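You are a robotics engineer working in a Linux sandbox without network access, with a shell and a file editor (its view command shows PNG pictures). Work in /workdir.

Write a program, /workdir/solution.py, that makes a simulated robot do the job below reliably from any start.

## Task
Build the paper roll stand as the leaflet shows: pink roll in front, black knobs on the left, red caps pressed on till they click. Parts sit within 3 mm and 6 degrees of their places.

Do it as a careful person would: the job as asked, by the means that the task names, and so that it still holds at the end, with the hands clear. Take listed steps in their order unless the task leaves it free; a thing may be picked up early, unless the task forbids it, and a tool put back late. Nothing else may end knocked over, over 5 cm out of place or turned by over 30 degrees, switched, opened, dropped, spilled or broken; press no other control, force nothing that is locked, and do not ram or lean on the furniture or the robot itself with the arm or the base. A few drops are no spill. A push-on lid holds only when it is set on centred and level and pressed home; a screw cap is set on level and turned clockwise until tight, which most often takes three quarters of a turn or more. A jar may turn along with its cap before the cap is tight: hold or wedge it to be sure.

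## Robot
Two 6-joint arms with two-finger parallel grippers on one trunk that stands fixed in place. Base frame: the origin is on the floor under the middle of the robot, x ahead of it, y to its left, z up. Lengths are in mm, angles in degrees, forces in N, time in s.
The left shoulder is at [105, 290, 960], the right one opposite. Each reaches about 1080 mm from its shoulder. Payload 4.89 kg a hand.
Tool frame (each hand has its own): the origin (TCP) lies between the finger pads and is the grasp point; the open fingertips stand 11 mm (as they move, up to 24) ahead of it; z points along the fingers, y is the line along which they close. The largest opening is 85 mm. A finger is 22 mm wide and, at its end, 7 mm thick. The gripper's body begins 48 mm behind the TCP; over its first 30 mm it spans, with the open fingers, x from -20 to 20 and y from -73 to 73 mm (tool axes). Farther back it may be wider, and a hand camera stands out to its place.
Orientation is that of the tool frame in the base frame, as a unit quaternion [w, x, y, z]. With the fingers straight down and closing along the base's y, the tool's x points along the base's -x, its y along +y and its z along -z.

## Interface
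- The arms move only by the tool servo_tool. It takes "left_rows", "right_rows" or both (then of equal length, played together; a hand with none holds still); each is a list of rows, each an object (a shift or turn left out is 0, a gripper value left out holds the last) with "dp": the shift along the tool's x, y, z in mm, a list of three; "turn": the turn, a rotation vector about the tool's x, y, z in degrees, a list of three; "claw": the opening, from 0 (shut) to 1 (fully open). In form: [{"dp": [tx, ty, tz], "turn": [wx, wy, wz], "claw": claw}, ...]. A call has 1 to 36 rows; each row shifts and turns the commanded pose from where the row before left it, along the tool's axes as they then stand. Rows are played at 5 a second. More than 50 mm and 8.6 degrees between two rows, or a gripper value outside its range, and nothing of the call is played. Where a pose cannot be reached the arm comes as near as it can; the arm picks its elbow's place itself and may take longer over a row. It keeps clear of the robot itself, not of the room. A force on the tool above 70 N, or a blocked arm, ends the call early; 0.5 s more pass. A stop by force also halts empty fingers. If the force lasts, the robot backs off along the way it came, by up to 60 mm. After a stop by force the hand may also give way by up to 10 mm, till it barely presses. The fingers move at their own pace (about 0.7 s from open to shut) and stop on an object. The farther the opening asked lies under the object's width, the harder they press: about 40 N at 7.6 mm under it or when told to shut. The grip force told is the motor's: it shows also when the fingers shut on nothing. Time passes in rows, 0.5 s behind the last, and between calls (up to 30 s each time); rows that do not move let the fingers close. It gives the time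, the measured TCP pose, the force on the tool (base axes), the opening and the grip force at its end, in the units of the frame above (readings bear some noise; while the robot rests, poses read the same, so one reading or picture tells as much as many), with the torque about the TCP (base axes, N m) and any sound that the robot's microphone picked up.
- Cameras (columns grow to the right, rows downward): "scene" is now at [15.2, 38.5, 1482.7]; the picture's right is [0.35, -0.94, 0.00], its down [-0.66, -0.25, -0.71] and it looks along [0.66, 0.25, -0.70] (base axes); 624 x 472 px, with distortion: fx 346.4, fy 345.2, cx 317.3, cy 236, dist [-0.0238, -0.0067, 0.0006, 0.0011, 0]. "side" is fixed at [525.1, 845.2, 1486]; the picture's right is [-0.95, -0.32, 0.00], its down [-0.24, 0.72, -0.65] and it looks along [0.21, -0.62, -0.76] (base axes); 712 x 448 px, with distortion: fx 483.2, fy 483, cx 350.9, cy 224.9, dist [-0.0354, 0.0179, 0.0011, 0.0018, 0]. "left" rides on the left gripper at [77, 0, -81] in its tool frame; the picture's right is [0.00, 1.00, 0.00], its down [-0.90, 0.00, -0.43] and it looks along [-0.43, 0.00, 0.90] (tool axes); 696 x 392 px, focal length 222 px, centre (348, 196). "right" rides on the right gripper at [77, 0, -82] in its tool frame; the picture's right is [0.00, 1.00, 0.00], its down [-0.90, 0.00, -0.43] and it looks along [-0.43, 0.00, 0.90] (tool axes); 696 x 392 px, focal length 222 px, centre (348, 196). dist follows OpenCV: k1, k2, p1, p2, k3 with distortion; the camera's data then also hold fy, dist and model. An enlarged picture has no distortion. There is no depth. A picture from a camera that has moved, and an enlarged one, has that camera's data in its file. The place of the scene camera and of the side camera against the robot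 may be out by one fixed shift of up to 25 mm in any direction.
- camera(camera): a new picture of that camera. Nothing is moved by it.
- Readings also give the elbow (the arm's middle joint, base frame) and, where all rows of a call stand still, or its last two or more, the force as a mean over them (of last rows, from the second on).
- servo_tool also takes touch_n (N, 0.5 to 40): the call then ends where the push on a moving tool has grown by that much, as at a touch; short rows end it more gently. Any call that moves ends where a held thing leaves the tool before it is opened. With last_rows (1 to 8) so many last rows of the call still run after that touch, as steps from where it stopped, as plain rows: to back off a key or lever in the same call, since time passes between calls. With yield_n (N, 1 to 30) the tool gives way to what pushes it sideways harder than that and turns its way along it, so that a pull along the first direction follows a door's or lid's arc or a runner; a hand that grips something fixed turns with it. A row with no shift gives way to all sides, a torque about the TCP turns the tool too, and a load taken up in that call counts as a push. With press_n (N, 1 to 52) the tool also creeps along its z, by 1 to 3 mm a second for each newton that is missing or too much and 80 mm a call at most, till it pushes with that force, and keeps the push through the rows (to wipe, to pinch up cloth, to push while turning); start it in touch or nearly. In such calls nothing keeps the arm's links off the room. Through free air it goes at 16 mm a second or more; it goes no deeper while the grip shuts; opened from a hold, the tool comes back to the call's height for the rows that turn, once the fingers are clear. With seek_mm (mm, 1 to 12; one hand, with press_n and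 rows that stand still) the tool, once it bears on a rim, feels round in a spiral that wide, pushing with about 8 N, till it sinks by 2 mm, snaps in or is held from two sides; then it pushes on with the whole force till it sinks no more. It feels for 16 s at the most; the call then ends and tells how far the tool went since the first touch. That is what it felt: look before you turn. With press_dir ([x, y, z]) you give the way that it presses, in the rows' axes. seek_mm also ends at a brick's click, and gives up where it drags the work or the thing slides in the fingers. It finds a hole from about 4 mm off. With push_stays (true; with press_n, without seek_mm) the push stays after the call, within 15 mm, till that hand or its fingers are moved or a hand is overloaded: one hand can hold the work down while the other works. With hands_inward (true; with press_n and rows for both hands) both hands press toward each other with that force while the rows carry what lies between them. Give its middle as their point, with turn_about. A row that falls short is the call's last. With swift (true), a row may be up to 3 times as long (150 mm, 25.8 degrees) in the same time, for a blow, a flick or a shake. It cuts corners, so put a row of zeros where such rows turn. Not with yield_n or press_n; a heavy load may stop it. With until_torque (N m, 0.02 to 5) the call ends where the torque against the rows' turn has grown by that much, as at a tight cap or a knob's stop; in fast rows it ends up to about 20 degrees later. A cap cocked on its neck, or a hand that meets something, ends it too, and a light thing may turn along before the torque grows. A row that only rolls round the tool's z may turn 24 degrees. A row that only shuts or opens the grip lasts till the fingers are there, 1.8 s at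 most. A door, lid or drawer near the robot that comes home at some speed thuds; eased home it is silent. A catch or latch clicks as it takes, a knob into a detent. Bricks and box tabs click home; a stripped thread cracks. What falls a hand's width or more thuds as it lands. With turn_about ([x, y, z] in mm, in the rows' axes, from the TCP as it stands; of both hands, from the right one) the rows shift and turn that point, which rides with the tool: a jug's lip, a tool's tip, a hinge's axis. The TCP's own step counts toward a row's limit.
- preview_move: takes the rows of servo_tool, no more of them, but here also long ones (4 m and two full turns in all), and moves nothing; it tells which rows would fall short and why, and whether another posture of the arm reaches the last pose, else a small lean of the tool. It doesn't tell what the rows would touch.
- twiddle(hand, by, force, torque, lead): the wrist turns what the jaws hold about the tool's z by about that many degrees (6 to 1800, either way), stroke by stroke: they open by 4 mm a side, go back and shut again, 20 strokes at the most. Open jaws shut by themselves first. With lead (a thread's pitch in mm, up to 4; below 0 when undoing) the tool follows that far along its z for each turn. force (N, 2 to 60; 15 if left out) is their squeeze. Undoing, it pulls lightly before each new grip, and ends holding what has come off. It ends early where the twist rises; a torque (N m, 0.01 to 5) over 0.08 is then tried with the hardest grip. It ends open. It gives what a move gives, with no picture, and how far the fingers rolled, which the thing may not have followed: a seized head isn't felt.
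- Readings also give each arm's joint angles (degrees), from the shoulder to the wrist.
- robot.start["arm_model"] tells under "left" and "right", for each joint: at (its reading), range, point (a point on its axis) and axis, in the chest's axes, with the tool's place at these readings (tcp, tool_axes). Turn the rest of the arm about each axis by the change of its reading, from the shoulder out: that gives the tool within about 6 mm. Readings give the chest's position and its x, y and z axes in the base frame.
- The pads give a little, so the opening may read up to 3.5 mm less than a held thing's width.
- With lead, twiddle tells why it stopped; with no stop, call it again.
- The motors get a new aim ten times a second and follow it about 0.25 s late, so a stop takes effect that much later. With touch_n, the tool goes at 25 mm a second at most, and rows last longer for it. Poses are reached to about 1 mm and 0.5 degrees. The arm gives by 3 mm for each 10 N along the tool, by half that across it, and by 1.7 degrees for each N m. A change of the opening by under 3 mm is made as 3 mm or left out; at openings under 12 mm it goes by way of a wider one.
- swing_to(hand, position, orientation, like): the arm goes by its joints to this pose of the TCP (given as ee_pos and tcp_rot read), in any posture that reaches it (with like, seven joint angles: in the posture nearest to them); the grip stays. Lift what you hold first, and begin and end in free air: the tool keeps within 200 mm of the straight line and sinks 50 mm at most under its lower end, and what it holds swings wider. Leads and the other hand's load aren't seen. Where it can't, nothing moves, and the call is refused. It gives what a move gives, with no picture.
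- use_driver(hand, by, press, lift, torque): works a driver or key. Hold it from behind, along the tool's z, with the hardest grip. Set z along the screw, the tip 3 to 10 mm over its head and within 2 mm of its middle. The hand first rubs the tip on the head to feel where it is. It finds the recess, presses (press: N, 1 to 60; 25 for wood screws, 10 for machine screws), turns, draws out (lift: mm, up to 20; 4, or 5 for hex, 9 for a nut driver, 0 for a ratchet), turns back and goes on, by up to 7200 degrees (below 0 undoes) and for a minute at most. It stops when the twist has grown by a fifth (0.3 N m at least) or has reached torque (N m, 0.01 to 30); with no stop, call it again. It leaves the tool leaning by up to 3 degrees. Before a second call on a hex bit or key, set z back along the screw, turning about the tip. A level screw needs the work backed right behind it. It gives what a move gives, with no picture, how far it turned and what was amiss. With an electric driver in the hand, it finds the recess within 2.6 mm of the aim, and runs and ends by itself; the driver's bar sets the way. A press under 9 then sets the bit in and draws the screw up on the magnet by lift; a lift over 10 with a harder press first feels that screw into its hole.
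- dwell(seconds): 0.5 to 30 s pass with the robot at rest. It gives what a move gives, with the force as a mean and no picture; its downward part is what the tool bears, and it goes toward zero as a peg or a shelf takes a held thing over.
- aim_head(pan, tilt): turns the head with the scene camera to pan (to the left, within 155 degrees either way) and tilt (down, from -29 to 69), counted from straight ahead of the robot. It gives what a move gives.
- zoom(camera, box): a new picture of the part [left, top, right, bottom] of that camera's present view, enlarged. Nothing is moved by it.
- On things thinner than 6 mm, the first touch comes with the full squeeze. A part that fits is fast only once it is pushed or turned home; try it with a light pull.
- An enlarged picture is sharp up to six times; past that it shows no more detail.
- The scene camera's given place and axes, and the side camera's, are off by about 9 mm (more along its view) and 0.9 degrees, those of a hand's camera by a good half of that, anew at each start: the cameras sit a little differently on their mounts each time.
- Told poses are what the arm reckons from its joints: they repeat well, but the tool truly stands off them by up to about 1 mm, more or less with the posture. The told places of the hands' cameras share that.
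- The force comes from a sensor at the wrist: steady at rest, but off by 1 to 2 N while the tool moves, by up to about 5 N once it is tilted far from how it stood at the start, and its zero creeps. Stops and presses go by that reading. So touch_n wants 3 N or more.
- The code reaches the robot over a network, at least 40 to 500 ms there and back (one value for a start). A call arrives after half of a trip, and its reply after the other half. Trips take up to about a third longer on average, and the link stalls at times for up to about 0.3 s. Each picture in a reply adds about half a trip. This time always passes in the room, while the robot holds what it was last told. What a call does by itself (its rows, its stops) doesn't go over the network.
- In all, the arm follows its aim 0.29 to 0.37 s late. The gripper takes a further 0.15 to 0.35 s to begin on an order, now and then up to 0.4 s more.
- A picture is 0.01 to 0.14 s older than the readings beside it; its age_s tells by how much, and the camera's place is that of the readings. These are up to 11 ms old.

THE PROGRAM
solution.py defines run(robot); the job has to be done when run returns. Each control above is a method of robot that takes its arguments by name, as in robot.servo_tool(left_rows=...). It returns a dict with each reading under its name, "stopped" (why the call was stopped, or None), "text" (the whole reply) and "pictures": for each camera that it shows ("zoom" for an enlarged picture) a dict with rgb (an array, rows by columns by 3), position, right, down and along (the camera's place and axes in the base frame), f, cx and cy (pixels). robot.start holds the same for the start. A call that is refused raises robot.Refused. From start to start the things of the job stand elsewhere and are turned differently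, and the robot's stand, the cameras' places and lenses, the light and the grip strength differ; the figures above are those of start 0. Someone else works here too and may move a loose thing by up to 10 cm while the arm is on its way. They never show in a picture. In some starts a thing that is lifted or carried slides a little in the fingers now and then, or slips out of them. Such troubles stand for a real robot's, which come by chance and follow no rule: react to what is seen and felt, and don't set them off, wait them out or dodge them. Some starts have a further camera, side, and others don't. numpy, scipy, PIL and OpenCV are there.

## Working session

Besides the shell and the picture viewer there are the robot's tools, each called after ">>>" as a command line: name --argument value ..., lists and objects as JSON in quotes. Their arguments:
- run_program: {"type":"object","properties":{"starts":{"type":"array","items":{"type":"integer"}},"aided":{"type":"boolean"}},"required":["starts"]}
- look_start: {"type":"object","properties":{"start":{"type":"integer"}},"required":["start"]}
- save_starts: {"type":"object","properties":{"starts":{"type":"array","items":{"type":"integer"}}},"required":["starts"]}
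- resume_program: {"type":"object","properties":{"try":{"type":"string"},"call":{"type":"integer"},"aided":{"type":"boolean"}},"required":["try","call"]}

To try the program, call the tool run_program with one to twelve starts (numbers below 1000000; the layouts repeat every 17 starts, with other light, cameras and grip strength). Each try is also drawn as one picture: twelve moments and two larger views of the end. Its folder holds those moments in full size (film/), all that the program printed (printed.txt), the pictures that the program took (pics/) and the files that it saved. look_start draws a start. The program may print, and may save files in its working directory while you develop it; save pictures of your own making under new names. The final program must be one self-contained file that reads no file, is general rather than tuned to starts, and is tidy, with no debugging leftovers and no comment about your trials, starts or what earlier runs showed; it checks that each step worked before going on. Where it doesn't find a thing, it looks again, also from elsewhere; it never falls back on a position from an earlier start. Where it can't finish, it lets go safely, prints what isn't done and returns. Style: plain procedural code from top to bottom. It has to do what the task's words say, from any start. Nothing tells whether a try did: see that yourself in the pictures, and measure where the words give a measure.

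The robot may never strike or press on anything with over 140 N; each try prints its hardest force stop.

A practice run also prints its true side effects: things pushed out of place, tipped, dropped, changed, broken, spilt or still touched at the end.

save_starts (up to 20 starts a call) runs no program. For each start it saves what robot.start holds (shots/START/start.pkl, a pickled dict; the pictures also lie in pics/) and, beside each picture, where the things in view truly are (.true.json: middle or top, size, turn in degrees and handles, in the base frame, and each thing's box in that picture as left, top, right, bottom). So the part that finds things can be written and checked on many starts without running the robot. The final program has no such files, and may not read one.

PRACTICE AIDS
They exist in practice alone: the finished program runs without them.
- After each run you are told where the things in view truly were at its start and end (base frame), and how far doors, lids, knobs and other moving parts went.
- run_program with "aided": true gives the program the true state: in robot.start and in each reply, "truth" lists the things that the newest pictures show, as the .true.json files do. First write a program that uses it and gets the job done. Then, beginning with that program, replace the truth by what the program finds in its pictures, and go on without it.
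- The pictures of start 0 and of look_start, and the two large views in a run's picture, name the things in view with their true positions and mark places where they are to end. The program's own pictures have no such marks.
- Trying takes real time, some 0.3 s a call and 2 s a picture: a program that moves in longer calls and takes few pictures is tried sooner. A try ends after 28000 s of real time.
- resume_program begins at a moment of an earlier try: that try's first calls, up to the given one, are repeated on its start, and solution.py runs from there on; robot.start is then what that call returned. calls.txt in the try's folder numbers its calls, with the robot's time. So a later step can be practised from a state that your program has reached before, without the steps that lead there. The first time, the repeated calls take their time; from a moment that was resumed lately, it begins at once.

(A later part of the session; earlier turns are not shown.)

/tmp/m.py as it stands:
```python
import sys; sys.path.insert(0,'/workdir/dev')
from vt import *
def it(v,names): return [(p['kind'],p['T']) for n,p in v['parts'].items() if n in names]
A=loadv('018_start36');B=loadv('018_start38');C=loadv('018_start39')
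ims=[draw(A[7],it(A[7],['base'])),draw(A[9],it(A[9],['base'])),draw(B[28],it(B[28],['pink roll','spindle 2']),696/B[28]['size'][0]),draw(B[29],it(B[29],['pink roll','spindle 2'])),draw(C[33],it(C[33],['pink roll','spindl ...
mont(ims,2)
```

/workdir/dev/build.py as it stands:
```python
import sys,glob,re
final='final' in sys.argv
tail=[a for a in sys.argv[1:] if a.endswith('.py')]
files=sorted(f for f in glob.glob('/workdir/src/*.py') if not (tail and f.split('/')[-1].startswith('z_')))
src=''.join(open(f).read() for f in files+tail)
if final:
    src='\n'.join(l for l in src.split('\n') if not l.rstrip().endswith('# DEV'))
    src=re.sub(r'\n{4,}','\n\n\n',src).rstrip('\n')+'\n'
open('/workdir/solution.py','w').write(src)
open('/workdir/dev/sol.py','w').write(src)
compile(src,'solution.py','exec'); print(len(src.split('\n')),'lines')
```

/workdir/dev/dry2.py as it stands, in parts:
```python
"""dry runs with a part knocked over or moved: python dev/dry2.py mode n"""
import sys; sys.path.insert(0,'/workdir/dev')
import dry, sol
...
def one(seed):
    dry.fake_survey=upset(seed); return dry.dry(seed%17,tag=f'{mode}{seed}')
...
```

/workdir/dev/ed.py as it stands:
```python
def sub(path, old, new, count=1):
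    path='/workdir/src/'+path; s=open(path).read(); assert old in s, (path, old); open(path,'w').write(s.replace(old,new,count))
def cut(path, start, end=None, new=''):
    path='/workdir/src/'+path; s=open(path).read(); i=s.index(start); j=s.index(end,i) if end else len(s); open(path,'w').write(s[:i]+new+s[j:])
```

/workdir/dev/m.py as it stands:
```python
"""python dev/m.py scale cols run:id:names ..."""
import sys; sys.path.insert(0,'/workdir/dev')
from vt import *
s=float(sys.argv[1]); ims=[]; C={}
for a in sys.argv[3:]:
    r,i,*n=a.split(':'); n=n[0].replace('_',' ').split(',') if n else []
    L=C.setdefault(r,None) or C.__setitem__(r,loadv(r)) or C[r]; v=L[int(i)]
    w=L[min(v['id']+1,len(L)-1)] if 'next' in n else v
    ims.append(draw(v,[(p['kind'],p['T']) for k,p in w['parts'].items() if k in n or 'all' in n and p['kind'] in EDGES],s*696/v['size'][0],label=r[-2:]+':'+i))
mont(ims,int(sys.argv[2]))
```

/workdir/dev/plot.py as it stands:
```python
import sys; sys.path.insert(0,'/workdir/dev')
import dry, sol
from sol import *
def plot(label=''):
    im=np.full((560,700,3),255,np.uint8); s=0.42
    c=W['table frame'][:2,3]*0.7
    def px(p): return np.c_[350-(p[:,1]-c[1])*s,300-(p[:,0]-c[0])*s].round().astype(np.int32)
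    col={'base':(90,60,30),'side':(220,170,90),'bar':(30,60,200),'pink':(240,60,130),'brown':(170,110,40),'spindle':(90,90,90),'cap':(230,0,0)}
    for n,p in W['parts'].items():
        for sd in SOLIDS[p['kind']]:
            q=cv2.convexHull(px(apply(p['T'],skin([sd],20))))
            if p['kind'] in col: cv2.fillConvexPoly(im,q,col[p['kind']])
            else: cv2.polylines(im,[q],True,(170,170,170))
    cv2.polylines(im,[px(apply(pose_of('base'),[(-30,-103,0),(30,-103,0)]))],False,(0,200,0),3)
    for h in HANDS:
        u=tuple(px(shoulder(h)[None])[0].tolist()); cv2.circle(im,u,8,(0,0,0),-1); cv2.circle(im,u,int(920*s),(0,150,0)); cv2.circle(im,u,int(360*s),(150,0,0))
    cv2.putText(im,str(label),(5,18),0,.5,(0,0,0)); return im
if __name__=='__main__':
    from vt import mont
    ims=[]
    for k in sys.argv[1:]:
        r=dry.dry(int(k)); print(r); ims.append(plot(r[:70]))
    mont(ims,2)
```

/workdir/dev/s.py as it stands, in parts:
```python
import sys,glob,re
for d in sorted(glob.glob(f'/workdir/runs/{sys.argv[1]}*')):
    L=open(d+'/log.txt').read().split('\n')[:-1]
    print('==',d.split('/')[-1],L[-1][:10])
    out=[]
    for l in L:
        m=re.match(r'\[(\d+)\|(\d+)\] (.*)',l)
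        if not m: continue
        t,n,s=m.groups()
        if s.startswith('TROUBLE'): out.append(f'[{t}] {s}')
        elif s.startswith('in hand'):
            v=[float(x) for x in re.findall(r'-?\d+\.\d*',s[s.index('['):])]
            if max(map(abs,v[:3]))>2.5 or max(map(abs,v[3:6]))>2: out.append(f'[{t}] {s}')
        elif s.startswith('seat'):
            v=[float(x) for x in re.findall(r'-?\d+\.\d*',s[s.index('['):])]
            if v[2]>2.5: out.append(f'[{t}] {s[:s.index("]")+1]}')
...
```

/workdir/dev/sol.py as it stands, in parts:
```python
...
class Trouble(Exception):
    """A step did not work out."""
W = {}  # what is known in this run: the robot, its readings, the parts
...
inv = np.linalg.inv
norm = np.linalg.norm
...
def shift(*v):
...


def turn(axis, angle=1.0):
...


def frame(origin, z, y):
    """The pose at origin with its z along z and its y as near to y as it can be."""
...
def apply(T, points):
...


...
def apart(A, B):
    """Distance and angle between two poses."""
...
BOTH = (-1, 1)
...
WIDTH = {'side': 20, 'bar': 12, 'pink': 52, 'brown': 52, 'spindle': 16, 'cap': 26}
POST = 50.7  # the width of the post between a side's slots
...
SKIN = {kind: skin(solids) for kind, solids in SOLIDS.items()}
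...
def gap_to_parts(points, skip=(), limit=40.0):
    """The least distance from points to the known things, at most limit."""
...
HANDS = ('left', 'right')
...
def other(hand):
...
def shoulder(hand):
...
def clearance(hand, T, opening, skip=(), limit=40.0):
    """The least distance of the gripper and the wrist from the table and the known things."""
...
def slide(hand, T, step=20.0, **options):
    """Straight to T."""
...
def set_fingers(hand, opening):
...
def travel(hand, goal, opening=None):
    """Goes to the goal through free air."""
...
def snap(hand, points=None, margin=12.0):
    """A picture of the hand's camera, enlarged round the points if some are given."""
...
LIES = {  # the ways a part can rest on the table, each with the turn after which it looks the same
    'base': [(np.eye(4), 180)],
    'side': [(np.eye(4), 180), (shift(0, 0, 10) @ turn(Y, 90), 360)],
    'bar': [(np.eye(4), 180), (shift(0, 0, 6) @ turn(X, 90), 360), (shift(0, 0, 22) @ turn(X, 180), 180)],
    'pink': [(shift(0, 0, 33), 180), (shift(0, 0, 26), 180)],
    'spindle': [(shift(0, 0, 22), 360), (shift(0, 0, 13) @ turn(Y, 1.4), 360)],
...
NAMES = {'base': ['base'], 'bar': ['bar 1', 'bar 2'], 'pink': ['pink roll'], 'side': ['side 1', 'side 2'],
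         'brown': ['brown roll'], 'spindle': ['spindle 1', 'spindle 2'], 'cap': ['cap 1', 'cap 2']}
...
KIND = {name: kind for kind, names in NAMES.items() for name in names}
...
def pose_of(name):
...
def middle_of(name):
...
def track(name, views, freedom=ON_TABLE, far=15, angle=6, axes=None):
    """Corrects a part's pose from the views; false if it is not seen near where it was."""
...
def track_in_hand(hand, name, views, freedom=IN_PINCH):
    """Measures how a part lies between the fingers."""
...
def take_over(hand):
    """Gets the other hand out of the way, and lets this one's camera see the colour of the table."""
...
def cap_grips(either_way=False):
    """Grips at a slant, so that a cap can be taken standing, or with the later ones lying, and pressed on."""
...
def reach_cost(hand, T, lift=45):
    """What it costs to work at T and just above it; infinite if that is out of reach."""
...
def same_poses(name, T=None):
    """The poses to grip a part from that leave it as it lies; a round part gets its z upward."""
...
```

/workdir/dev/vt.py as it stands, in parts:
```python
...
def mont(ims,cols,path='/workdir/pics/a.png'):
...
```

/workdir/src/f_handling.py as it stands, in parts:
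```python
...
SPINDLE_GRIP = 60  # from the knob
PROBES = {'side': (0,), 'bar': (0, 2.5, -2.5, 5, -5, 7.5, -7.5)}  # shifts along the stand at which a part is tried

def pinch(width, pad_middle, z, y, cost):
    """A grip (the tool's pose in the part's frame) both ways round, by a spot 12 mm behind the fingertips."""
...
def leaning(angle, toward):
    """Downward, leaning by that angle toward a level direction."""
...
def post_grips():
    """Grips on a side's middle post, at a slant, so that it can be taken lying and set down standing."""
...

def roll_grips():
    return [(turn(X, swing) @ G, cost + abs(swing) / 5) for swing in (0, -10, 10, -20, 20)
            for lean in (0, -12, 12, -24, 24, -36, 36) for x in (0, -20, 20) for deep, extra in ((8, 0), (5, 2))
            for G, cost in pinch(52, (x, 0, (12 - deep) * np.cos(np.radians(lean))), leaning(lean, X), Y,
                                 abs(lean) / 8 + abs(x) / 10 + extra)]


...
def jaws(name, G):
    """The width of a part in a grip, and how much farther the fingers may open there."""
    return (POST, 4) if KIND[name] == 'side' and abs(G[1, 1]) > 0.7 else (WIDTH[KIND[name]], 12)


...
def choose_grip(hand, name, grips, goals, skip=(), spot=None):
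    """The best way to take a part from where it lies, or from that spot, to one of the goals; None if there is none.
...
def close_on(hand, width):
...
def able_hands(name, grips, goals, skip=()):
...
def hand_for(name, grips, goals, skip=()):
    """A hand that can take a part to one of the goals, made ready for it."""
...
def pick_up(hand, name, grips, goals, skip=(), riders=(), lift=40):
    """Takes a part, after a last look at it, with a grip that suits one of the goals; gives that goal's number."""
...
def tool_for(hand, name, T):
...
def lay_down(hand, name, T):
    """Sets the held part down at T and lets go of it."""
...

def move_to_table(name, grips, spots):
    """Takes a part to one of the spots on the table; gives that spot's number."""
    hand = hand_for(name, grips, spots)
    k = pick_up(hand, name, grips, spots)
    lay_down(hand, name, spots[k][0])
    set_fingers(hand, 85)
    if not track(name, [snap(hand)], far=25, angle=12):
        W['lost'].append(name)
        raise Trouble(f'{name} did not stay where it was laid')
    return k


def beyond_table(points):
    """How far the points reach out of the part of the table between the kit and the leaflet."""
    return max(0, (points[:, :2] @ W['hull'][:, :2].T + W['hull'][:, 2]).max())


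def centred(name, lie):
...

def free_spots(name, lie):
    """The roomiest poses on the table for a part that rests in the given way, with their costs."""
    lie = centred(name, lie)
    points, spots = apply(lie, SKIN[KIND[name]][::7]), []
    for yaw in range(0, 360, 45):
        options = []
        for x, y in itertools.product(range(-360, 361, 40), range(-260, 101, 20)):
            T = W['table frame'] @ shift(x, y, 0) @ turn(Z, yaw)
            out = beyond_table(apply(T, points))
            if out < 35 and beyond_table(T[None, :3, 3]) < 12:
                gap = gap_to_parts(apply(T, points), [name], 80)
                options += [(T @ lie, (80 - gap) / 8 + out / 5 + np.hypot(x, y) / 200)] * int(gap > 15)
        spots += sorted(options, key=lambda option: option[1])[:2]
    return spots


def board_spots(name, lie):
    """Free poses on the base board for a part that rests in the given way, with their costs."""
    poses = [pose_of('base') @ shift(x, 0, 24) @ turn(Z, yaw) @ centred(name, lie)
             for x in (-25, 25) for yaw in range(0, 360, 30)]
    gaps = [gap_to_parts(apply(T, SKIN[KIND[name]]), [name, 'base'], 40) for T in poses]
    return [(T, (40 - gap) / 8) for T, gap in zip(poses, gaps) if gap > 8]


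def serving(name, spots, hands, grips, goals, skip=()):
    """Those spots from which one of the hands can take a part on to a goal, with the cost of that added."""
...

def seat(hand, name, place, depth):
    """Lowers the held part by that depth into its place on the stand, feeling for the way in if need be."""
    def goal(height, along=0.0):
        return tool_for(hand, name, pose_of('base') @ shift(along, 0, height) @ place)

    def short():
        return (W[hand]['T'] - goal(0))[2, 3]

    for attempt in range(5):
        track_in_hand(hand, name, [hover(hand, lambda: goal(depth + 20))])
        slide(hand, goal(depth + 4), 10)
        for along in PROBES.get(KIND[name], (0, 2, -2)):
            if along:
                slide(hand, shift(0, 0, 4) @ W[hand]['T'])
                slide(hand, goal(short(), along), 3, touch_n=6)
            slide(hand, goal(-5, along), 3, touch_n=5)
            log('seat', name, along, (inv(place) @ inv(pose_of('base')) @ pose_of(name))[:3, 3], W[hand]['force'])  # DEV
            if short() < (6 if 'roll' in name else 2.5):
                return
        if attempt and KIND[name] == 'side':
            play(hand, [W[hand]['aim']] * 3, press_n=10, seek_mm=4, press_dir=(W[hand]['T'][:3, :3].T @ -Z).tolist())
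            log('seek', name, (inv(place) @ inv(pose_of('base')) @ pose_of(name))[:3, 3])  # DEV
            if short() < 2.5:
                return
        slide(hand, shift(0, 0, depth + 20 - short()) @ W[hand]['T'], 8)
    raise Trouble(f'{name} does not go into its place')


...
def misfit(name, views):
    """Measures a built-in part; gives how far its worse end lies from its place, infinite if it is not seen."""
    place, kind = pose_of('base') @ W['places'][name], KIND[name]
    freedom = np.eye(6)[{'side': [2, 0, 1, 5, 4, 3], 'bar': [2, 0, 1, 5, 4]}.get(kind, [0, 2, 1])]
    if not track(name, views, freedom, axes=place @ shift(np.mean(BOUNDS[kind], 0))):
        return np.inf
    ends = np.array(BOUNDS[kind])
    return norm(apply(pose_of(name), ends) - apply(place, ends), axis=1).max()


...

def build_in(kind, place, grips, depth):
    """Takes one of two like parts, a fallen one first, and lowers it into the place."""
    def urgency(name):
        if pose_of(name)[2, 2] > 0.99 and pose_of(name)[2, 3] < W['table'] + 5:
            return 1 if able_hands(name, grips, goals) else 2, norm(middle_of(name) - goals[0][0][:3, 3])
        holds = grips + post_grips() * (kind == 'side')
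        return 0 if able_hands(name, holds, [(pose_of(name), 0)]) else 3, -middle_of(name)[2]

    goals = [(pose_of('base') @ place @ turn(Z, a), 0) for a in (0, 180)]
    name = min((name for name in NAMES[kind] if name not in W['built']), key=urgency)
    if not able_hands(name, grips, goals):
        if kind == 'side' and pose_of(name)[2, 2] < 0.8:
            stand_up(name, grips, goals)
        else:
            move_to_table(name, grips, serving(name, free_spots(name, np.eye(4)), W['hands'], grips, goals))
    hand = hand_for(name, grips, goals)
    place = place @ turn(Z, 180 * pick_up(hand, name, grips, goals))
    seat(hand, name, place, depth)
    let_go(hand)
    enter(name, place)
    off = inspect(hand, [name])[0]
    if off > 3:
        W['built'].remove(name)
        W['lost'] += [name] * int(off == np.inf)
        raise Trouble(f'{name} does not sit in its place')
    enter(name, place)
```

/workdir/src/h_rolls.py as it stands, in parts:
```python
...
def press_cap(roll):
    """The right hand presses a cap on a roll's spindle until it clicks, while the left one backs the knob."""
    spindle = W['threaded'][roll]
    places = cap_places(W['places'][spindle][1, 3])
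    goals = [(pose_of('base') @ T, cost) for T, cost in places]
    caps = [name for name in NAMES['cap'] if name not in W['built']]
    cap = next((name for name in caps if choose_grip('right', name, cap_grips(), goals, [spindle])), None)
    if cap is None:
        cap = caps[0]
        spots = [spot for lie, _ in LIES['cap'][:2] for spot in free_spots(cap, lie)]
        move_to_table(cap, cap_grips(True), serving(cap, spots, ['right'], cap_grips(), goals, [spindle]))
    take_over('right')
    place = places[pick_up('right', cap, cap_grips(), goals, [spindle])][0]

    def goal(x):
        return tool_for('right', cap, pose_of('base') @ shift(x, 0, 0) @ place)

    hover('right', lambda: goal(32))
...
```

```bash
cd /workdir; python dev/s.py 020 | cut -c1-190; grep -n "bar 1" runs/020_start65/log.txt | sed -n 6,40p | cut -c1-170
```

```text
== 020_start41 [951|460] 
[55] drag [875.83 217.71] -97.78 -> [846.1 221.77 738.4 ] 0 grip [104.2 
[95] seat side 1 0 [-0. -0.78 11.06]
[204] 0. -0.5] w 2.4 stopped in row 5 (left hand): the held thing left the tool; the commanded pose is now the measured one
[204] TROUBLE bar 1 slipped out of the fingers
[367] -0.2 -0.1] w 40.2 stopped in row 7 (left hand): the held thing left the tool; the commanded pose is now the measured one
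[367] TROUBLE pink roll slipped out of the fingers
[464] -0.1 -0.1] w 43.8 stopped in row 5 (left hand): the held thing left the tool; the commanded pose is now the measured one
[464] TROUBLE brown roll slipped out of the fingers
[680] in hand cap 1 [ 0.58 0. -2.58] [ 0. 0.03 -0. ] 0.99 view 80
[951|460]misfits{side1:0.3,side2:0.6,bar2:26.5,bar1:1.1,cap1:0.8,spindle2:1.4,cap2:1.0,spindle1:0.3,brownroll:0.7,pinkroll:0.5}
== 020_start44 [783|335] 
[41] drag [902.86 216.97] -97.76 -> [875.16 235.89 739.09] 0 grip [-104.2 
[92] seat side 1 0 [ 0.03 0.36 11.77]
[783|335]misfits{side1:0.7,side2:0.5,bar2:inf,bar1:0.5,pinkroll:1.5,brownroll:1.7,cap1:0.6,spindle2:0.7,cap2:0.3,spindle1:1.0}
== 020_start59 [615|321] 
[195] in hand pink roll [ 0.92 -0. -4.38] [ 0. -4.52 -0. ] 0.7 view 26
[615|321]misfits{side2:0.3,side1:0.1,bar1:2.0,bar2:0.6,pinkroll:1.0,brownroll:1.6,cap1:0.5,spindle2:0.9,cap2:0.4,spindle1:0.9}
== 020_start64 [671|346] 

[671|346]misfits{side1:0.9,side2:0.6,bar1:inf,bar2:0.6,pinkroll:1.5,cap1:1.4,spindle1:0.9,cap2:1.2,spindle2:0.8,brownroll:1.2}
== 020_start65 [316|150] 
[168] TROUBLE bar 1 does not sit in its place
[180] TROUBLE bar 1 is not where it was
[214] in hand bar 1 [-1.03 0. 8.65] [ 0. 1.2 -0. ] 0.98 view 27
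[237] TROUBLE bar 1 does not sit in its place
[249] TROUBLE bar 1 is not where it was
[306] TROUBLE bar 1 does not sit in its place
[316] TROUBLE bar 1 is not where it was
[306|144]misfits{bar1:7.0}
== 020_start70 [934|446] 
[93] drag [910.97 186.89] -0.12 -> [836.01 202.05 739.63] 0 grip [-104.2 
[139] seat side 1 0 [ 0.63 -0.04 11.64]
[262] seat bar 2 0 [-0.37 -0.18 7.09]
[266] seat bar 2 2.5 [-2.57 -0.05 7.19]
[271] seat bar 2 -2.5 [ 2.06 -0.16 5.35]
[275] seat bar 2 5 [-2.63 -0.1 6.81]
[280] seat bar 2 -5 [4.71 0.08 6.93]
[285] seat bar 2 7.5 [-7.39 -0.01 6.83]
[290] seat bar 2 -7.5 [7.43 0.36 6.89]
[316] drag [838.45 199.85] -0.41 -> [835.97 167.05 739.95] 0 grip [ 0. 71.
[336] drag [836.92 173.66] -0.03 -> [835.97 167.05 739.95] -74.71 grip [ -0.
[351] -2.3 -0.1] w 61.6 stopped in row 5 (left hand): the held thing left the tool; the commanded pose is now the measured one
[355] 0.6 -0.3] w 58.1 stopped in row 14 (left hand): the held thing left the tool; the commanded pose is now the measured one
[359] -0.9 -0.2] w 55.5 stopped in row 3 (left hand): the held thing left the tool; the commanded pose is now the measured one
[366] drag [838.19 170.26] -73.95 -> [835.97 187.05 739.95] 0 grip [ -0. -
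[593] in hand brown roll [ 0.83 0. -3.26] [ 0. -3.65 -0. ] 0.73 view 57
[934|446]misfits{side1:0.4,side2:0.1,bar1:1.3,bar2:0.5,pinkroll:1.1,cap1:0.6,spindle1:0.4,cap2:0.1,spindle2:1.2,brownroll:1.2}
74:[104|47] grip bar 1 0 none
75:[104|47] grip bar 1 48 7.81 [-6.17  0.   30.52] z [ 0.03  0.5  -0.87] room 5.71 6.19
76:[104|47] grip bar 1 0 none
77:[106|48] grip bar 1 48 7.81 [-6.17  0.   30.52] z [ 0.03  0.5  -0.87] room 5.71 6.19
78:[111|50] track bar 1 [ 0.42 -0.06  0.  ] [0.   0.   0.05] 0.76 view 15
81:[120|54] lifted bar 1 F [-1.5  0.4  0.1] [-0.19, -0.19, -0.1]
84:[145|60] in hand bar 1 [-0.  0. -0.] [ 0.  0. -0.] 0.95 view 16
86:[150|62] seat bar 1 0 [0.29 0.43 0.26] [ 1.5 -0.6 -0.7]
89:[161|68] track bar 1 [ 0.08  1.87 -1.72] [-0.    1.05  1.06] 0.96 view 17
90:[161|68] misfits {'bar 1': 5.3}
92:[164|70] track bar 1 [ 0.67  2.91 -2.79] [ 0.   -0.74 -0.84] 0.94 view 17
93:[164|70] misfits {'bar 1': 7.3}
95:[168|72] track bar 1 [-0.03 -0.49  0.5 ] [ 0.   -0.12 -0.12] 0.93 view 17
96:[168|72] misfits {'bar 1': 6.3}
97:[168|72] TROUBLE bar 1 does not sit in its place
99:[172|75] grip bar 1 20 10.97 [-6.17  0.   30.52] z [ 0.02 -0.5  -0.87] room 8 8
100:[172|75] grip bar 1 0 none
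103:[172|75] grip bar 1 20 10.32 [-6.17  0.   30.52] z [ 0.02 -0.5  -0.87] room 8 6.19
104:[172|75] grip bar 1 0 none
105:[172|75] grip bar 1 20 10.32 [-6.17  0.   30.52] z [ 0.02 -0.5  -0.87] room 8 6.19
106:[172|75] grip bar 1 0 none
107:[175|76] grip bar 1 20 10.32 [-6.17  0.   30.52] z [ 0.02 -0.5  -0.87] room 8 6.19
108:[180|78] track bar 1 [ 3.07 -4.68  0.01] [ 0.   -0.   -0.11] 0.93 view 22
109:[180|78] TROUBLE bar 1 is not where it was
111:[195|87] search bar 1 [961.02 198.35 777.29] up [-0.   -0.03  1.  ] [0.87 0.86 0.8  0.76 0.76 0.64 0.64 0.63 0.6  0.54]
112:[195|87] grip bar 1 34 7.75 [ 6.17  0.   30.52] z [ 0.05 -0.5  -0.86] room 7.18 7.18
113:[195|87] grip bar 1 0 none
116:[195|87] grip bar 1 24 8.76 [ 6.17  0.   30.52] z [ 0.05 -0.5  -0.86] room 7.18 6.19
117:[195|87] grip bar 1 0 none
118:[195|87] grip bar 1 24 8.76 [ 6.17  0.   30.52] z [ 0.05 -0.5  -0.86] room 7.18 6.19
119:[195|87] grip bar 1 0 none
120:[199|88] grip bar 1 24 8.76 [ 6.17  0.   30.52] z [ 0.05 -0.5  -0.86] room 7.18 6.19
121:[204|90] track bar 1 [ 1.53 -1.62 -0.05] [-0.   -0.    0.05] 0.82 view 26
124:[213|94] lifted bar 1 F [ 1.9 -0.5 -3.3] [-0.06, 0.26, -0.14]
127:[214|96] in hand bar 1 [-1.03  0.    8.65] [ 0.   1.2 -0. ] 0.98 view 27
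```

```bash
cd /workdir; python dev/m.py 1 2 020_start65:16:bar_1 020_start65:17:bar_1 020_start65:18:bar_1 020_start65:19:bar_1 020_start65:20:bar_1 020_start65:22:bar_1; sed -n 87,96p runs/020_start65/log.txt | cut -c1-150
```

```text
[158|66] stand [ 0.18  1.16 -0.06] [ 0.17 -0.12 -0.11] 0.9 view 17
[161|68] stand [ 0.6  -0.51  0.13] [ 0.08 -0.22  0.01] 0.89 view 18
[161|68] track bar 1 [ 0.08  1.87 -1.72] [-0.    1.05  1.06] 0.96 view 17
[161|68] misfits {'bar 1': 5.3}
[164|70] stand [-0.36  0.9   0.22] [ 0.14 -0.14  0.13] 0.87 view 19
[164|70] track bar 1 [ 0.67  2.91 -2.79] [ 0.   -0.74 -0.84] 0.94 view 17
[164|70] misfits {'bar 1': 7.3}
[168|72] stand [-0.06 -0.04  0.17] [ 0.39  0.02 -0.12] 0.85 view 20
[168|72] track bar 1 [-0.03 -0.49  0.5 ] [ 0.   -0.12 -0.12] 0.93 view 17
[168|72] misfits {'bar 1': 6.3}
```

View /workdir/pics/a.png

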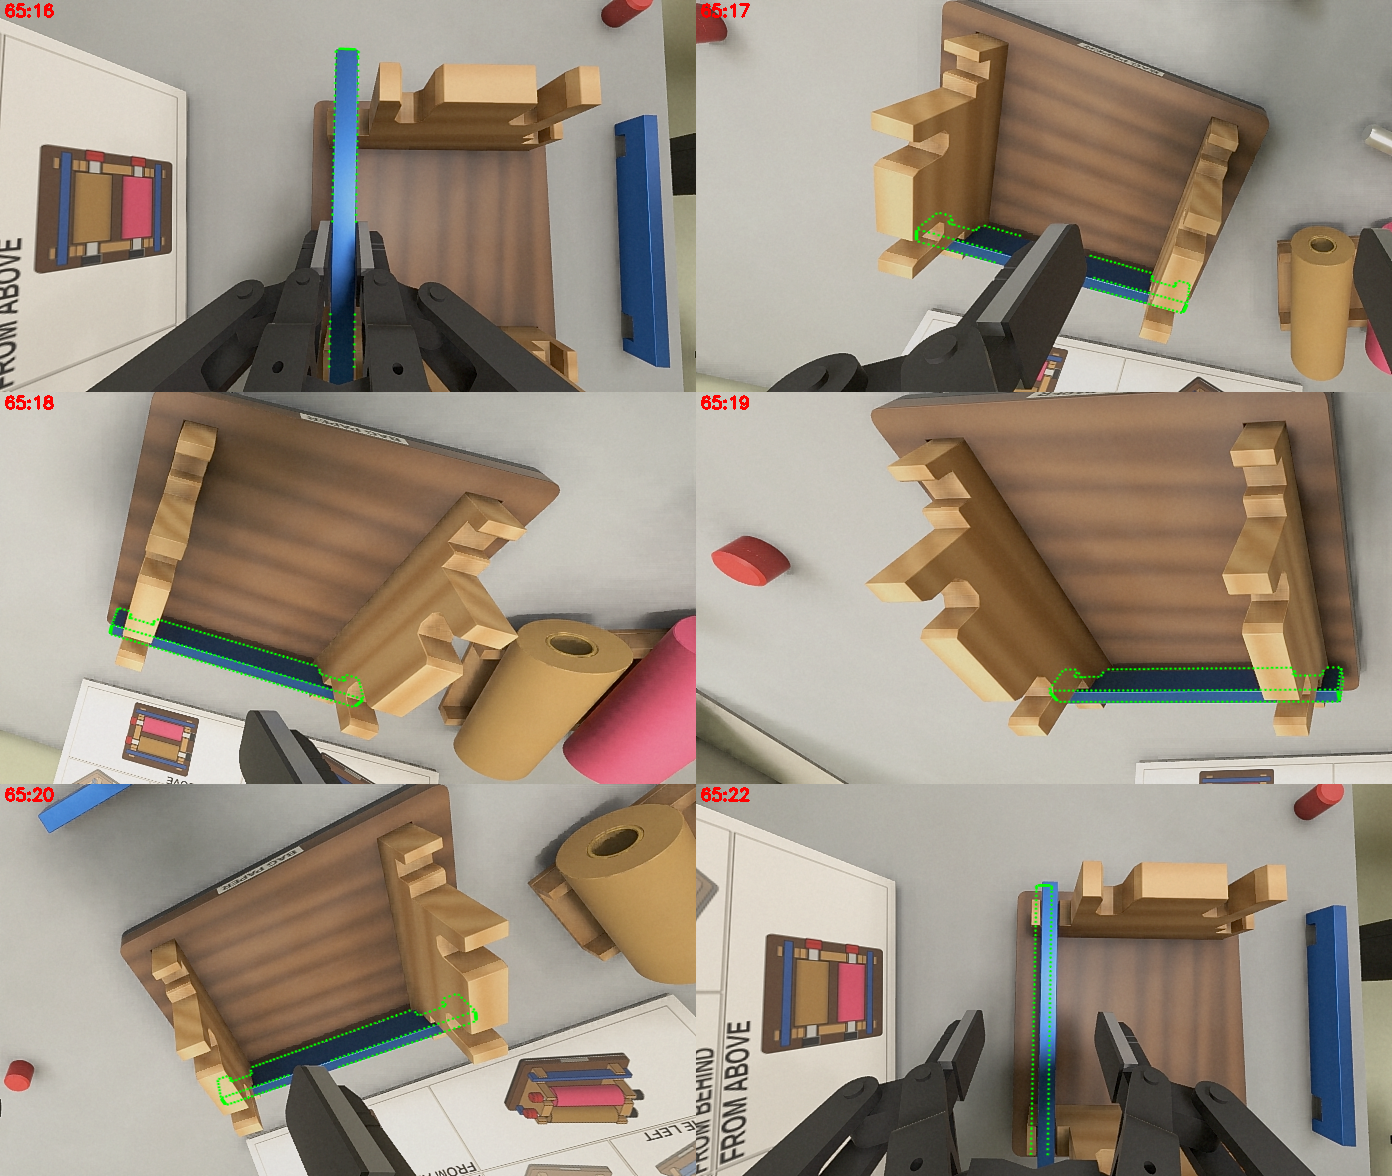

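```bash
cd /workdir; grep -A9 "TROUBLE" runs/020_start41/log.txt | grep -v "grip \|stand \[" | cut -c1-170; grep -B3 "TROUBLE" runs/020_start41/log.txt | grep -v "stand \[" | cut -c1-150
```

```text
[204|98] TROUBLE bar 1 slipped out of the fingers
[218|105] search bar 1 [659.91 244.38 738.5 ] up [0. 0. 1.] [0.73 0.5  0.46 0.46 0.45 0.38 0.37 0.34 0.34 0.29]
--
[367|179] TROUBLE pink roll slipped out of the fingers
[380|188] track cap 1 [0.   0.37 0.18] [-0.  0. -0.] 0.64 view 46
[380|188] track cap 2 [ 0.    0.37 -0.4 ] [-0. -0. -0.] 0.59 view 46
[380|188] search pink roll [805.61  -8.09 763.22] up [0. 0. 1.] [0.87 0.86 0.86 0.86 0.76 0.76 0.76 0.76 0.76 0.76]
[380|188] knob 4 0.55 [-98.92   0.    -1.5 ] view 46
[388|191] track pink roll [ 0.72 -0.41  0.  ] [0.  0.  0.1] 0.66 view 48
[388|191] knob 3 0.58 [-99.4   0.   -1.5] view 48
--
[464|226] TROUBLE brown roll slipped out of the fingers
[476|235] search brown roll [918.9  425.62 773.11] up [0. 0. 1.] [0.85 0.85 0.85 0.85 0.77 0.77 0.76 0.76 0.76 0.76]
[499|238] track brown roll [-0.4 -0.1  0. ] [0.   0.   0.24] 0.7 view 59
[503|240]     left {'touch_n': 6} [919.  426.1 785.6] F [ 0.3 -0.2  0.2] w 63.3 
[200|96] closed 11.9 F [ 0.2 -0.5  0. ] 37.1
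[202|97] lifted bar 1 F [ 0.   0.3 -1.7] [-0.05, 0.0, 0.01]
[204|98]     left {} [653.3 244.9 896.6] F [-0.3  0.  -0.5] w 2.4 stopped in row 5 (left hand): the held thing left the tool; the commanded pose is no
[204|98] TROUBLE bar 1 slipped out of the fingers
--
[362|177]     left {'touch_n': 6} [789.2 -21.1 776.4] F [0.2 0.1 0.4] w 63.3 
[365|178] closed 50.8 F [-1.2  0.5  0.8] 40.9
[367|179]     left {} [789.2 -20.6 816. ] F [ 0.  -0.2 -0.1] w 40.2 stopped in row 7 (left hand): the held thing left the tool; the commanded pose is 
[367|179] TROUBLE pink roll slipped out of the fingers
--
[460|224]     left {'touch_n': 6} [919.3 425.3 785.3] F [0.3 0.4 0.3] w 63.3 
[462|225] closed 51.4 F [0.4 0.2 0.4] 41.4
[464|226]     left {} [919.3 425.4 823.7] F [ 0.  -0.1 -0.1] w 43.8 stopped in row 5 (left hand): the held thing left the tool; the commanded pose is 
[464|226] TROUBLE brown roll slipped out of the fingers
```

```bash
cd /workdir; cat > /tmp/e10.py <<'EOF'
import sys; sys.path.insert(0,'/workdir/dev')
from ed import *
sub('f_handling.py',"'bar': (0, 2.5, -2.5, 5, -5, 7.5, -7.5)}","'bar': (0, 2, -2, 4, -4, 6, -6)}")
sub('f_handling.py',"'bar': [2, 0, 1, 5, 4]}","'bar': [2, 4]}")
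sub('f_handling.py','def roll_grips():','''def end_grips(angle, end):
    """Grips near one end of a bar that lies rolled over by that angle."""
    width, height = (22, 7.5) if angle % 180 else (12, 5.5)
    return [(shift(0, 0, 11) @ turn(X, -angle) @ G, cost) for lean in (0, -15, 15, -30, 30) for x in (45, 58)
            for G, cost in pinch(width, (end * x, 0, height + abs(lean) / 8), leaning(lean, X), Y, abs(lean) / 6)]


def roll_grips():''')
sub('f_handling.py','''    return (POST, 4) if KIND[name] == 'side' and abs(G[1, 1]) > 0.7 else (WIDTH[KIND[name]], 12)
''','''    if KIND[name] == 'side' and abs(G[1, 1]) > 0.7:
        return POST, 4
    return 22 if KIND[name] == 'bar' and abs(G[2, 1]) > 0.7 else WIDTH[KIND[name]], 12
''')
cut('f_handling.py','def move_to_table','def beyond_table','''def put_away(hand, name, T):
    """Lays the held part down at T and looks where it has come to rest."""
    lay_down(hand, name, T)
    set_fingers(hand, 85)
    if not track(name, [snap(hand)], far=25, angle=12):
        W['lost'].append(name)
        raise Trouble(f'{name} did not stay where it was laid')


def move_to_table(name, grips, spots):
    """Takes a part to one of the spots; gives that spot's number."""
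    hand = hand_for(name, grips, spots)
    k = pick_up(hand, name, grips, spots)
    put_away(hand, name, spots[k][0])
    return k


''')
sub('f_handling.py','def seat(hand','''def meeting_poses(giver, angle, new_angle):
    """Poses of a bar between the hands, with its face that is up toward the giver and the next toward the taker."""
    side = np.sign(shoulder(giver)[1])
    faces = frame([0, 0, 0], turn(X, -angle)[:3, 2], turn(X, -new_angle)[:3, 2])
    T = frame([0, 0, 0], Z + side * Y, Z - side * Y) @ inv(faces)
    return [(shift(x, 0, W['table'] + 230) @ turn(Z, yaw) @ T, abs(yaw) / 25) for x in (520, 600) for yaw in (0, -25, 25)]


def turn_over(name, grips, goals):
    """Gives a fallen bar a quarter turn toward upright by passing it from one hand to the other."""
    angle = 90 * round(np.degrees(np.arctan2(*pose_of(name)[2, 1:3])) / 90)
    new_angle = 0 if angle % 180 else 90
    spots = free_spots(name, LIES['bar'][new_angle // 90][0])
    spots = spots if new_angle else serving(name, spots, W['hands'], grips, goals)
    for giver, end in itertools.product(W['hands'], BOTH):
        taker, giving, taking = other(giver), end_grips(angle, end), end_grips(new_angle, -end)
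        meetings = serving(name, meeting_poses(giver, angle, new_angle), [taker], taking, spots)
        if choose_grip(giver, name, giving, meetings):
            break
    else:
        raise Trouble(f'{name} cannot be turned over')
    take_over(giver)
    meeting = meetings[pick_up(giver, name, giving, meetings)][0]
    G, _, spot = choose_grip(taker, name, taking, spots, (), meeting)[1:4]
    travel(giver, tool_for(giver, name, meeting))
    track_in_hand(giver, name, [snap(giver)])
    grip = pose_of(name) @ G
    travel(taker, grip @ shift(0, 0, -55), 45)
    if slide(taker, grip, 5, touch_n=6) and apart(W[taker]['T'], grip)[0] > 3:
        raise Trouble(f'the fingers met something on their way to {name}')
    close_on(taker, jaws(name, G)[0])
    W[taker].update({'load': {name: inv(G)}, 'held width': W[taker]['opening'], 'taken from': spot})
    W[giver]['load'] = {}
    set_fingers(giver, 45)
    slide(giver, W[giver]['aim'] @ shift(0, 0, -70))
    take_over(taker)
    put_away(taker, name, spot)


def seat(hand''')
cut('f_handling.py','def build_in','    hand = hand_for(name, grips, goals)\n    place =','''def build_in(kind, place, grips, depth):
    """Takes one of two like parts, a fallen one first, and lowers it into the place."""
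    def urgency(name):
        if pose_of(name)[2, 2] > 0.99 and pose_of(name)[2, 3] < W['table'] + 5:
            return 1 if able_hands(name, grips, goals) else 2, norm(middle_of(name) - goals[0][0][:3, 3])
        holds = post_grips() if kind == 'side' else [g for a in (90, 180, 270) for s in BOTH for g in end_grips(a, s)]
        return 0 if able_hands(name, grips + holds, [(pose_of(name), 0)]) else 3, -middle_of(name)[2]

    goals = [(pose_of('base') @ place @ turn(Z, a), 0) for a in (0, 180)]
    name = min((name for name in NAMES[kind] if name not in W['built']), key=urgency)
    for _ in range(3):
        if able_hands(name, grips, goals):
            break
        if pose_of(name)[2, 2] < 0.8:
            (stand_up if kind == 'side' else turn_over)(name, grips, goals)
        else:
            move_to_table(name, grips, serving(name, free_spots(name, np.eye(4)), W['hands'], grips, goals))
''')
EOF
python /tmp/e10.py; python dev/build.py; export OMP_NUM_THREADS=1; time python dev/dry2.py bar 17 | cut -c1-170; time python dev/dry2.py barup =0 2 9 11 12 16 | cut -c1-170; grep -c "NOT UPSET" dry/bar*.txt | grep -v :0
```

```text
2158 lines
bar0 left built 10 drags 0 t 573 cpu 20 ok
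bar1 left built 10 drags 0 t 556 cpu 17 ok
bar2 left built 10 drags 4 t 694 cpu 30 ok
bar3 left built 10 drags 0 t 554 cpu 20 ok
bar4 left built 10 drags 0 t 534 cpu 20 ok
bar5 left built 10 drags 0 t 536 cpu 18 ok
bar6 left built 10 drags 0 t 544 cpu 21 ok
bar7 left built 10 drags 0 t 561 cpu 23 ok
bar8 left built 10 drags 0 t 553 cpu 20 ok
bar9 right built 2 drags 0 t 63 cpu 4 TROUBLE bar 2 cannot be turned over @build_in>turn_over
bar10 left built 10 drags 1 t 579 cpu 22 ok
bar11 right built 2 drags 0 t 71 cpu 5 TROUBLE bar 2 cannot be turned over @build_in>turn_over
bar12 left built 10 drags 2 t 641 cpu 25 ok
bar13 left built 10 drags 0 t 558 cpu 18 ok
bar14 left built 10 drags 0 t 538 cpu 21 ok
bar15 left built 10 drags 0 t 547 cpu 18 ok
bar16 right built 2 drags 0 t 63 cpu 4 TROUBLE bar 1 cannot be turned over @build_in>turn_over
barup0 left built 10 drags 0 t 606 cpu 21 ok
barup2 left built 10 drags 4 t 733 cpu 32 ok
barup9 right built 3 drags 0 t 96 cpu 4 TROUBLE bar 2 cannot be turned over @build_in>turn_over
barup11 right built 2 drags 0 t 71 cpu 3 TROUBLE bar 2 cannot be turned over @build_in>turn_over
barup12 left built 10 drags 2 t 685 cpu 26 ok
barup16 right built 2 drags 0 t 63 cpu 3 TROUBLE bar 1 cannot be turned over @build_in>turn_over
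real	2m34.890s
user	5m5.098s
sys	0m0.141s

real	0m55.837s
user	1m31.298s
sys	0m0.108s
```

```bash
cd /workdir; cat > /tmp/e11.py <<'EOF'
import sys; sys.path.insert(0,'/workdir/dev')
from ed import *
cut('f_handling.py','def free_spots','def board_spots','''def free_spots(name, lie, hands=HANDS):
    """The roomiest poses on the table, near one of the hands, for a part that rests in the given way, with costs."""
    lie = centred(name, lie)
    points, spots = apply(lie, SKIN[KIND[name]][::7]), []
    for yaw in range(0, 360, 45):
        options = []
        for x, y in itertools.product(range(-360, 361, 40), range(-260, 101, 20)):
            T = W['table frame'] @ shift(x, y, 0) @ turn(Z, yaw)
            out, far = beyond_table(apply(T, points)), min(norm((T[:3, 3] - shoulder(hand))[:2]) for hand in hands)
            if out < 35 and beyond_table(T[None, :3, 3]) < 12 and far < 980:
                gap = gap_to_parts(apply(T, points), [name], 80)
                cost = (80 - gap) / 8 + out / 5 + np.hypot(x, y) / 200 + max(0, far - 860) / 15
                options += [(T @ lie, cost)] * int(gap > 15)
        spots += sorted(options, key=lambda option: option[1])[:2]
    return spots


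''')
sub('f_handling.py','''    spots = free_spots(name, LIES['bar'][new_angle // 90][0])
    spots = spots if new_angle else serving(name, spots, W['hands'], grips, goals)
    for giver, end in itertools.product(W['hands'], BOTH):
        taker, giving, taking = other(giver), end_grips(angle, end), end_grips(new_angle, -end)
''','''    for giver, end in itertools.product(W['hands'], BOTH):
        taker, giving, taking = other(giver), end_grips(angle, end), end_grips(new_angle, -end)
        spots = free_spots(name, LIES['bar'][new_angle // 90][0], [taker])
        spots = spots if new_angle else serving(name, spots, W['hands'], grips, goals)
''')
sub('h_rolls.py',"for spot in free_spots(cap, lie)]","for spot in free_spots(cap, lie, ['right'])]")
EOF
python /tmp/e11.py; python dev/build.py; export OMP_NUM_THREADS=1; python dev/dry2.py bar =9 11 16 26 28 33| cut -c1-170; python dev/dry2.py barup =9 11 16 2| cut -c1-170; python dev/dry2.py cap 17 | cut -c1-170;  python dev/dry2.py capup =0 5 9 11 | cut -c1-170;
```

```text
2159 lines
bar9 right built 2 drags 0 t 63 cpu 7 TROUBLE bar 2 cannot be turned over @build_in>turn_over
bar11 right built 2 drags 0 t 71 cpu 7 TROUBLE bar 2 cannot be turned over @build_in>turn_over
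bar16 right built 2 drags 0 t 63 cpu 7 TROUBLE bar 1 cannot be turned over @build_in>turn_over
bar26 right built 10 drags 1 t 572 cpu 27 ok
bar28 right built 10 drags 3 t 651 cpu 32 ok
bar33 right built 2 drags 0 t 63 cpu 7 TROUBLE bar 2 cannot be turned over @build_in>turn_over
barup9 right built 3 drags 0 t 96 cpu 6 TROUBLE bar 2 cannot be turned over @build_in>turn_over
barup11 right built 2 drags 0 t 71 cpu 5 TROUBLE bar 2 cannot be turned over @build_in>turn_over
barup16 right built 2 drags 0 t 63 cpu 5 TROUBLE bar 1 cannot be turned over @build_in>turn_over
barup2 left built 10 drags 4 t 724 cpu 32 ok
cap0 left built 9 drags 0 t 462 cpu 17 TROUBLE neither hand can take cap 1 where it is to go @press_cap>move_to_table>hand_for
cap1 left built 10 drags 0 t 528 cpu 15 ok
cap2 left built 10 drags 4 t 681 cpu 29 ok
cap3 left built 10 drags 0 t 571 cpu 20 ok
cap4 left built 10 drags 0 t 502 cpu 19 ok
cap5 left built 10 drags 0 t 492 cpu 16 ok
cap6 left built 10 drags 0 t 513 cpu 17 ok
cap7 left built 9 drags 1 t 468 cpu 19 TROUBLE neither hand can take cap 2 where it is to go @press_cap>move_to_table>hand_for
cap8 left built 10 drags 0 t 524 cpu 17 ok
cap9 right built 10 drags 1 t 541 cpu 29 ok
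cap10 left built 10 drags 1 t 563 cpu 20 ok
cap11 right built 10 drags 3 t 621 cpu 31 ok
cap12 left built 10 drags 2 t 597 cpu 21 ok
cap13 left built 10 drags 0 t 489 cpu 16 ok
cap14 left built 10 drags 0 t 500 cpu 19 ok
cap15 left built 9 drags 0 t 440 cpu 16 TROUBLE neither hand can take cap 2 where it is to go @press_cap>move_to_table>hand_for
cap16 right built 10 drags 1 t 533 cpu 25 ok
capup0 left built 10 drags 0 t 558 cpu 18 ok
capup5 left built 10 drags 0 t 542 cpu 18 ok
capup9 right built 10 drags 1 t 543 cpu 29 ok
capup11 right built 10 drags 3 t 640 cpu 30 ok
```

```bash
cd /workdir; cat > /tmp/t.py <<'EOF'
import sys; sys.argv=['x','bar']; sys.path.insert(0,'/workdir/dev')
import dry2, dry, sol
from sol import *
from plot import plot
from vt import mont
ims=[]
for seed in (9,11,16):
    print(dry2.one(seed)[:60]); n='bar %d'%(1+seed%2)
    spots=free_spots(n,np.eye(4),['left']); print(' spots',len(spots),np.round([c for _,c in spots],1))
    angle = 90 * round(np.degrees(np.arctan2(*pose_of(n)[2, 1:3])) / 90)
    for end in BOTH:
        m=serving(n,meeting_poses('right',angle,0),['left'],end_grips(0,-end),spots); print(' meet',len(m), 'own',bool(choose_grip('right',n,end_grips(angle,end),[(pose_of(n),0)])))
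    for k,(T,c) in enumerate(spots): W['parts'][f's{k}']={'kind':'rest','T':T@np.diag([106/60,6/40,1,1])}
    ims.append(plot(seed)[40:420,100:600])
dry2.mode='cap'
for seed in (0,7,15):
    print(dry2.one(seed)[:60]); n='cap %d'%(1+seed%2); print(pose_of(n)[:3,3],pose_of(n)[:3,0],[[(round(reach_cost(h,same_poses(n)[0]@G),1),round(clearance(h,same_poses(n)[0]@G,31,[n],8))) for G,c in cap_grips(True)[10:12]] for h in HANDS])
    ims.append(plot(seed)[40:420,100:600])
mont(ims,3)
EOF
python /tmp/t.py | sed 's/np.float64//g'
```

```text
bar9 right built 2 drags 0 t 63 cpu 7 TROUBLE bar 2 cannot b
 spots 4 [13.1 13.4 13.1 13.4]
 meet 0 own True
 meet 0 own True
bar11 right built 2 drags 0 t 71 cpu 7 TROUBLE bar 2 cannot 
 spots 0 []
 meet 0 own True
 meet 0 own False
bar16 right built 2 drags 0 t 63 cpu 7 TROUBLE bar 1 cannot 
 spots 4 [10.9 11.1 10.9 11.1]
 meet 0 own True
 meet 0 own True
cap0 left built 9 drags 0 t 462 cpu 17 TROUBLE neither hand 
[699.17 -97.23 753.  ] [0.97 0.25 0.  ] [[((2.5), -16), ((0.2), -16)], [(inf, -16), ((0.0), -16)]]
cap7 left built 9 drags 1 t 468 cpu 19 TROUBLE neither hand 
[907.51  71.61 753.  ] [ 0.16 -0.99  0.  ] [[(inf, 6), (inf, 6)], [(inf, 6), (inf, 6)]]
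cap15 left built 9 drags 0 t 440 cpu 15 TROUBLE neither hand
[936.98   0.21 753.  ] [-0.56  0.83  0.  ] [[(inf, -30), (inf, -30)], [(inf, -30), (inf, -30)]]
```

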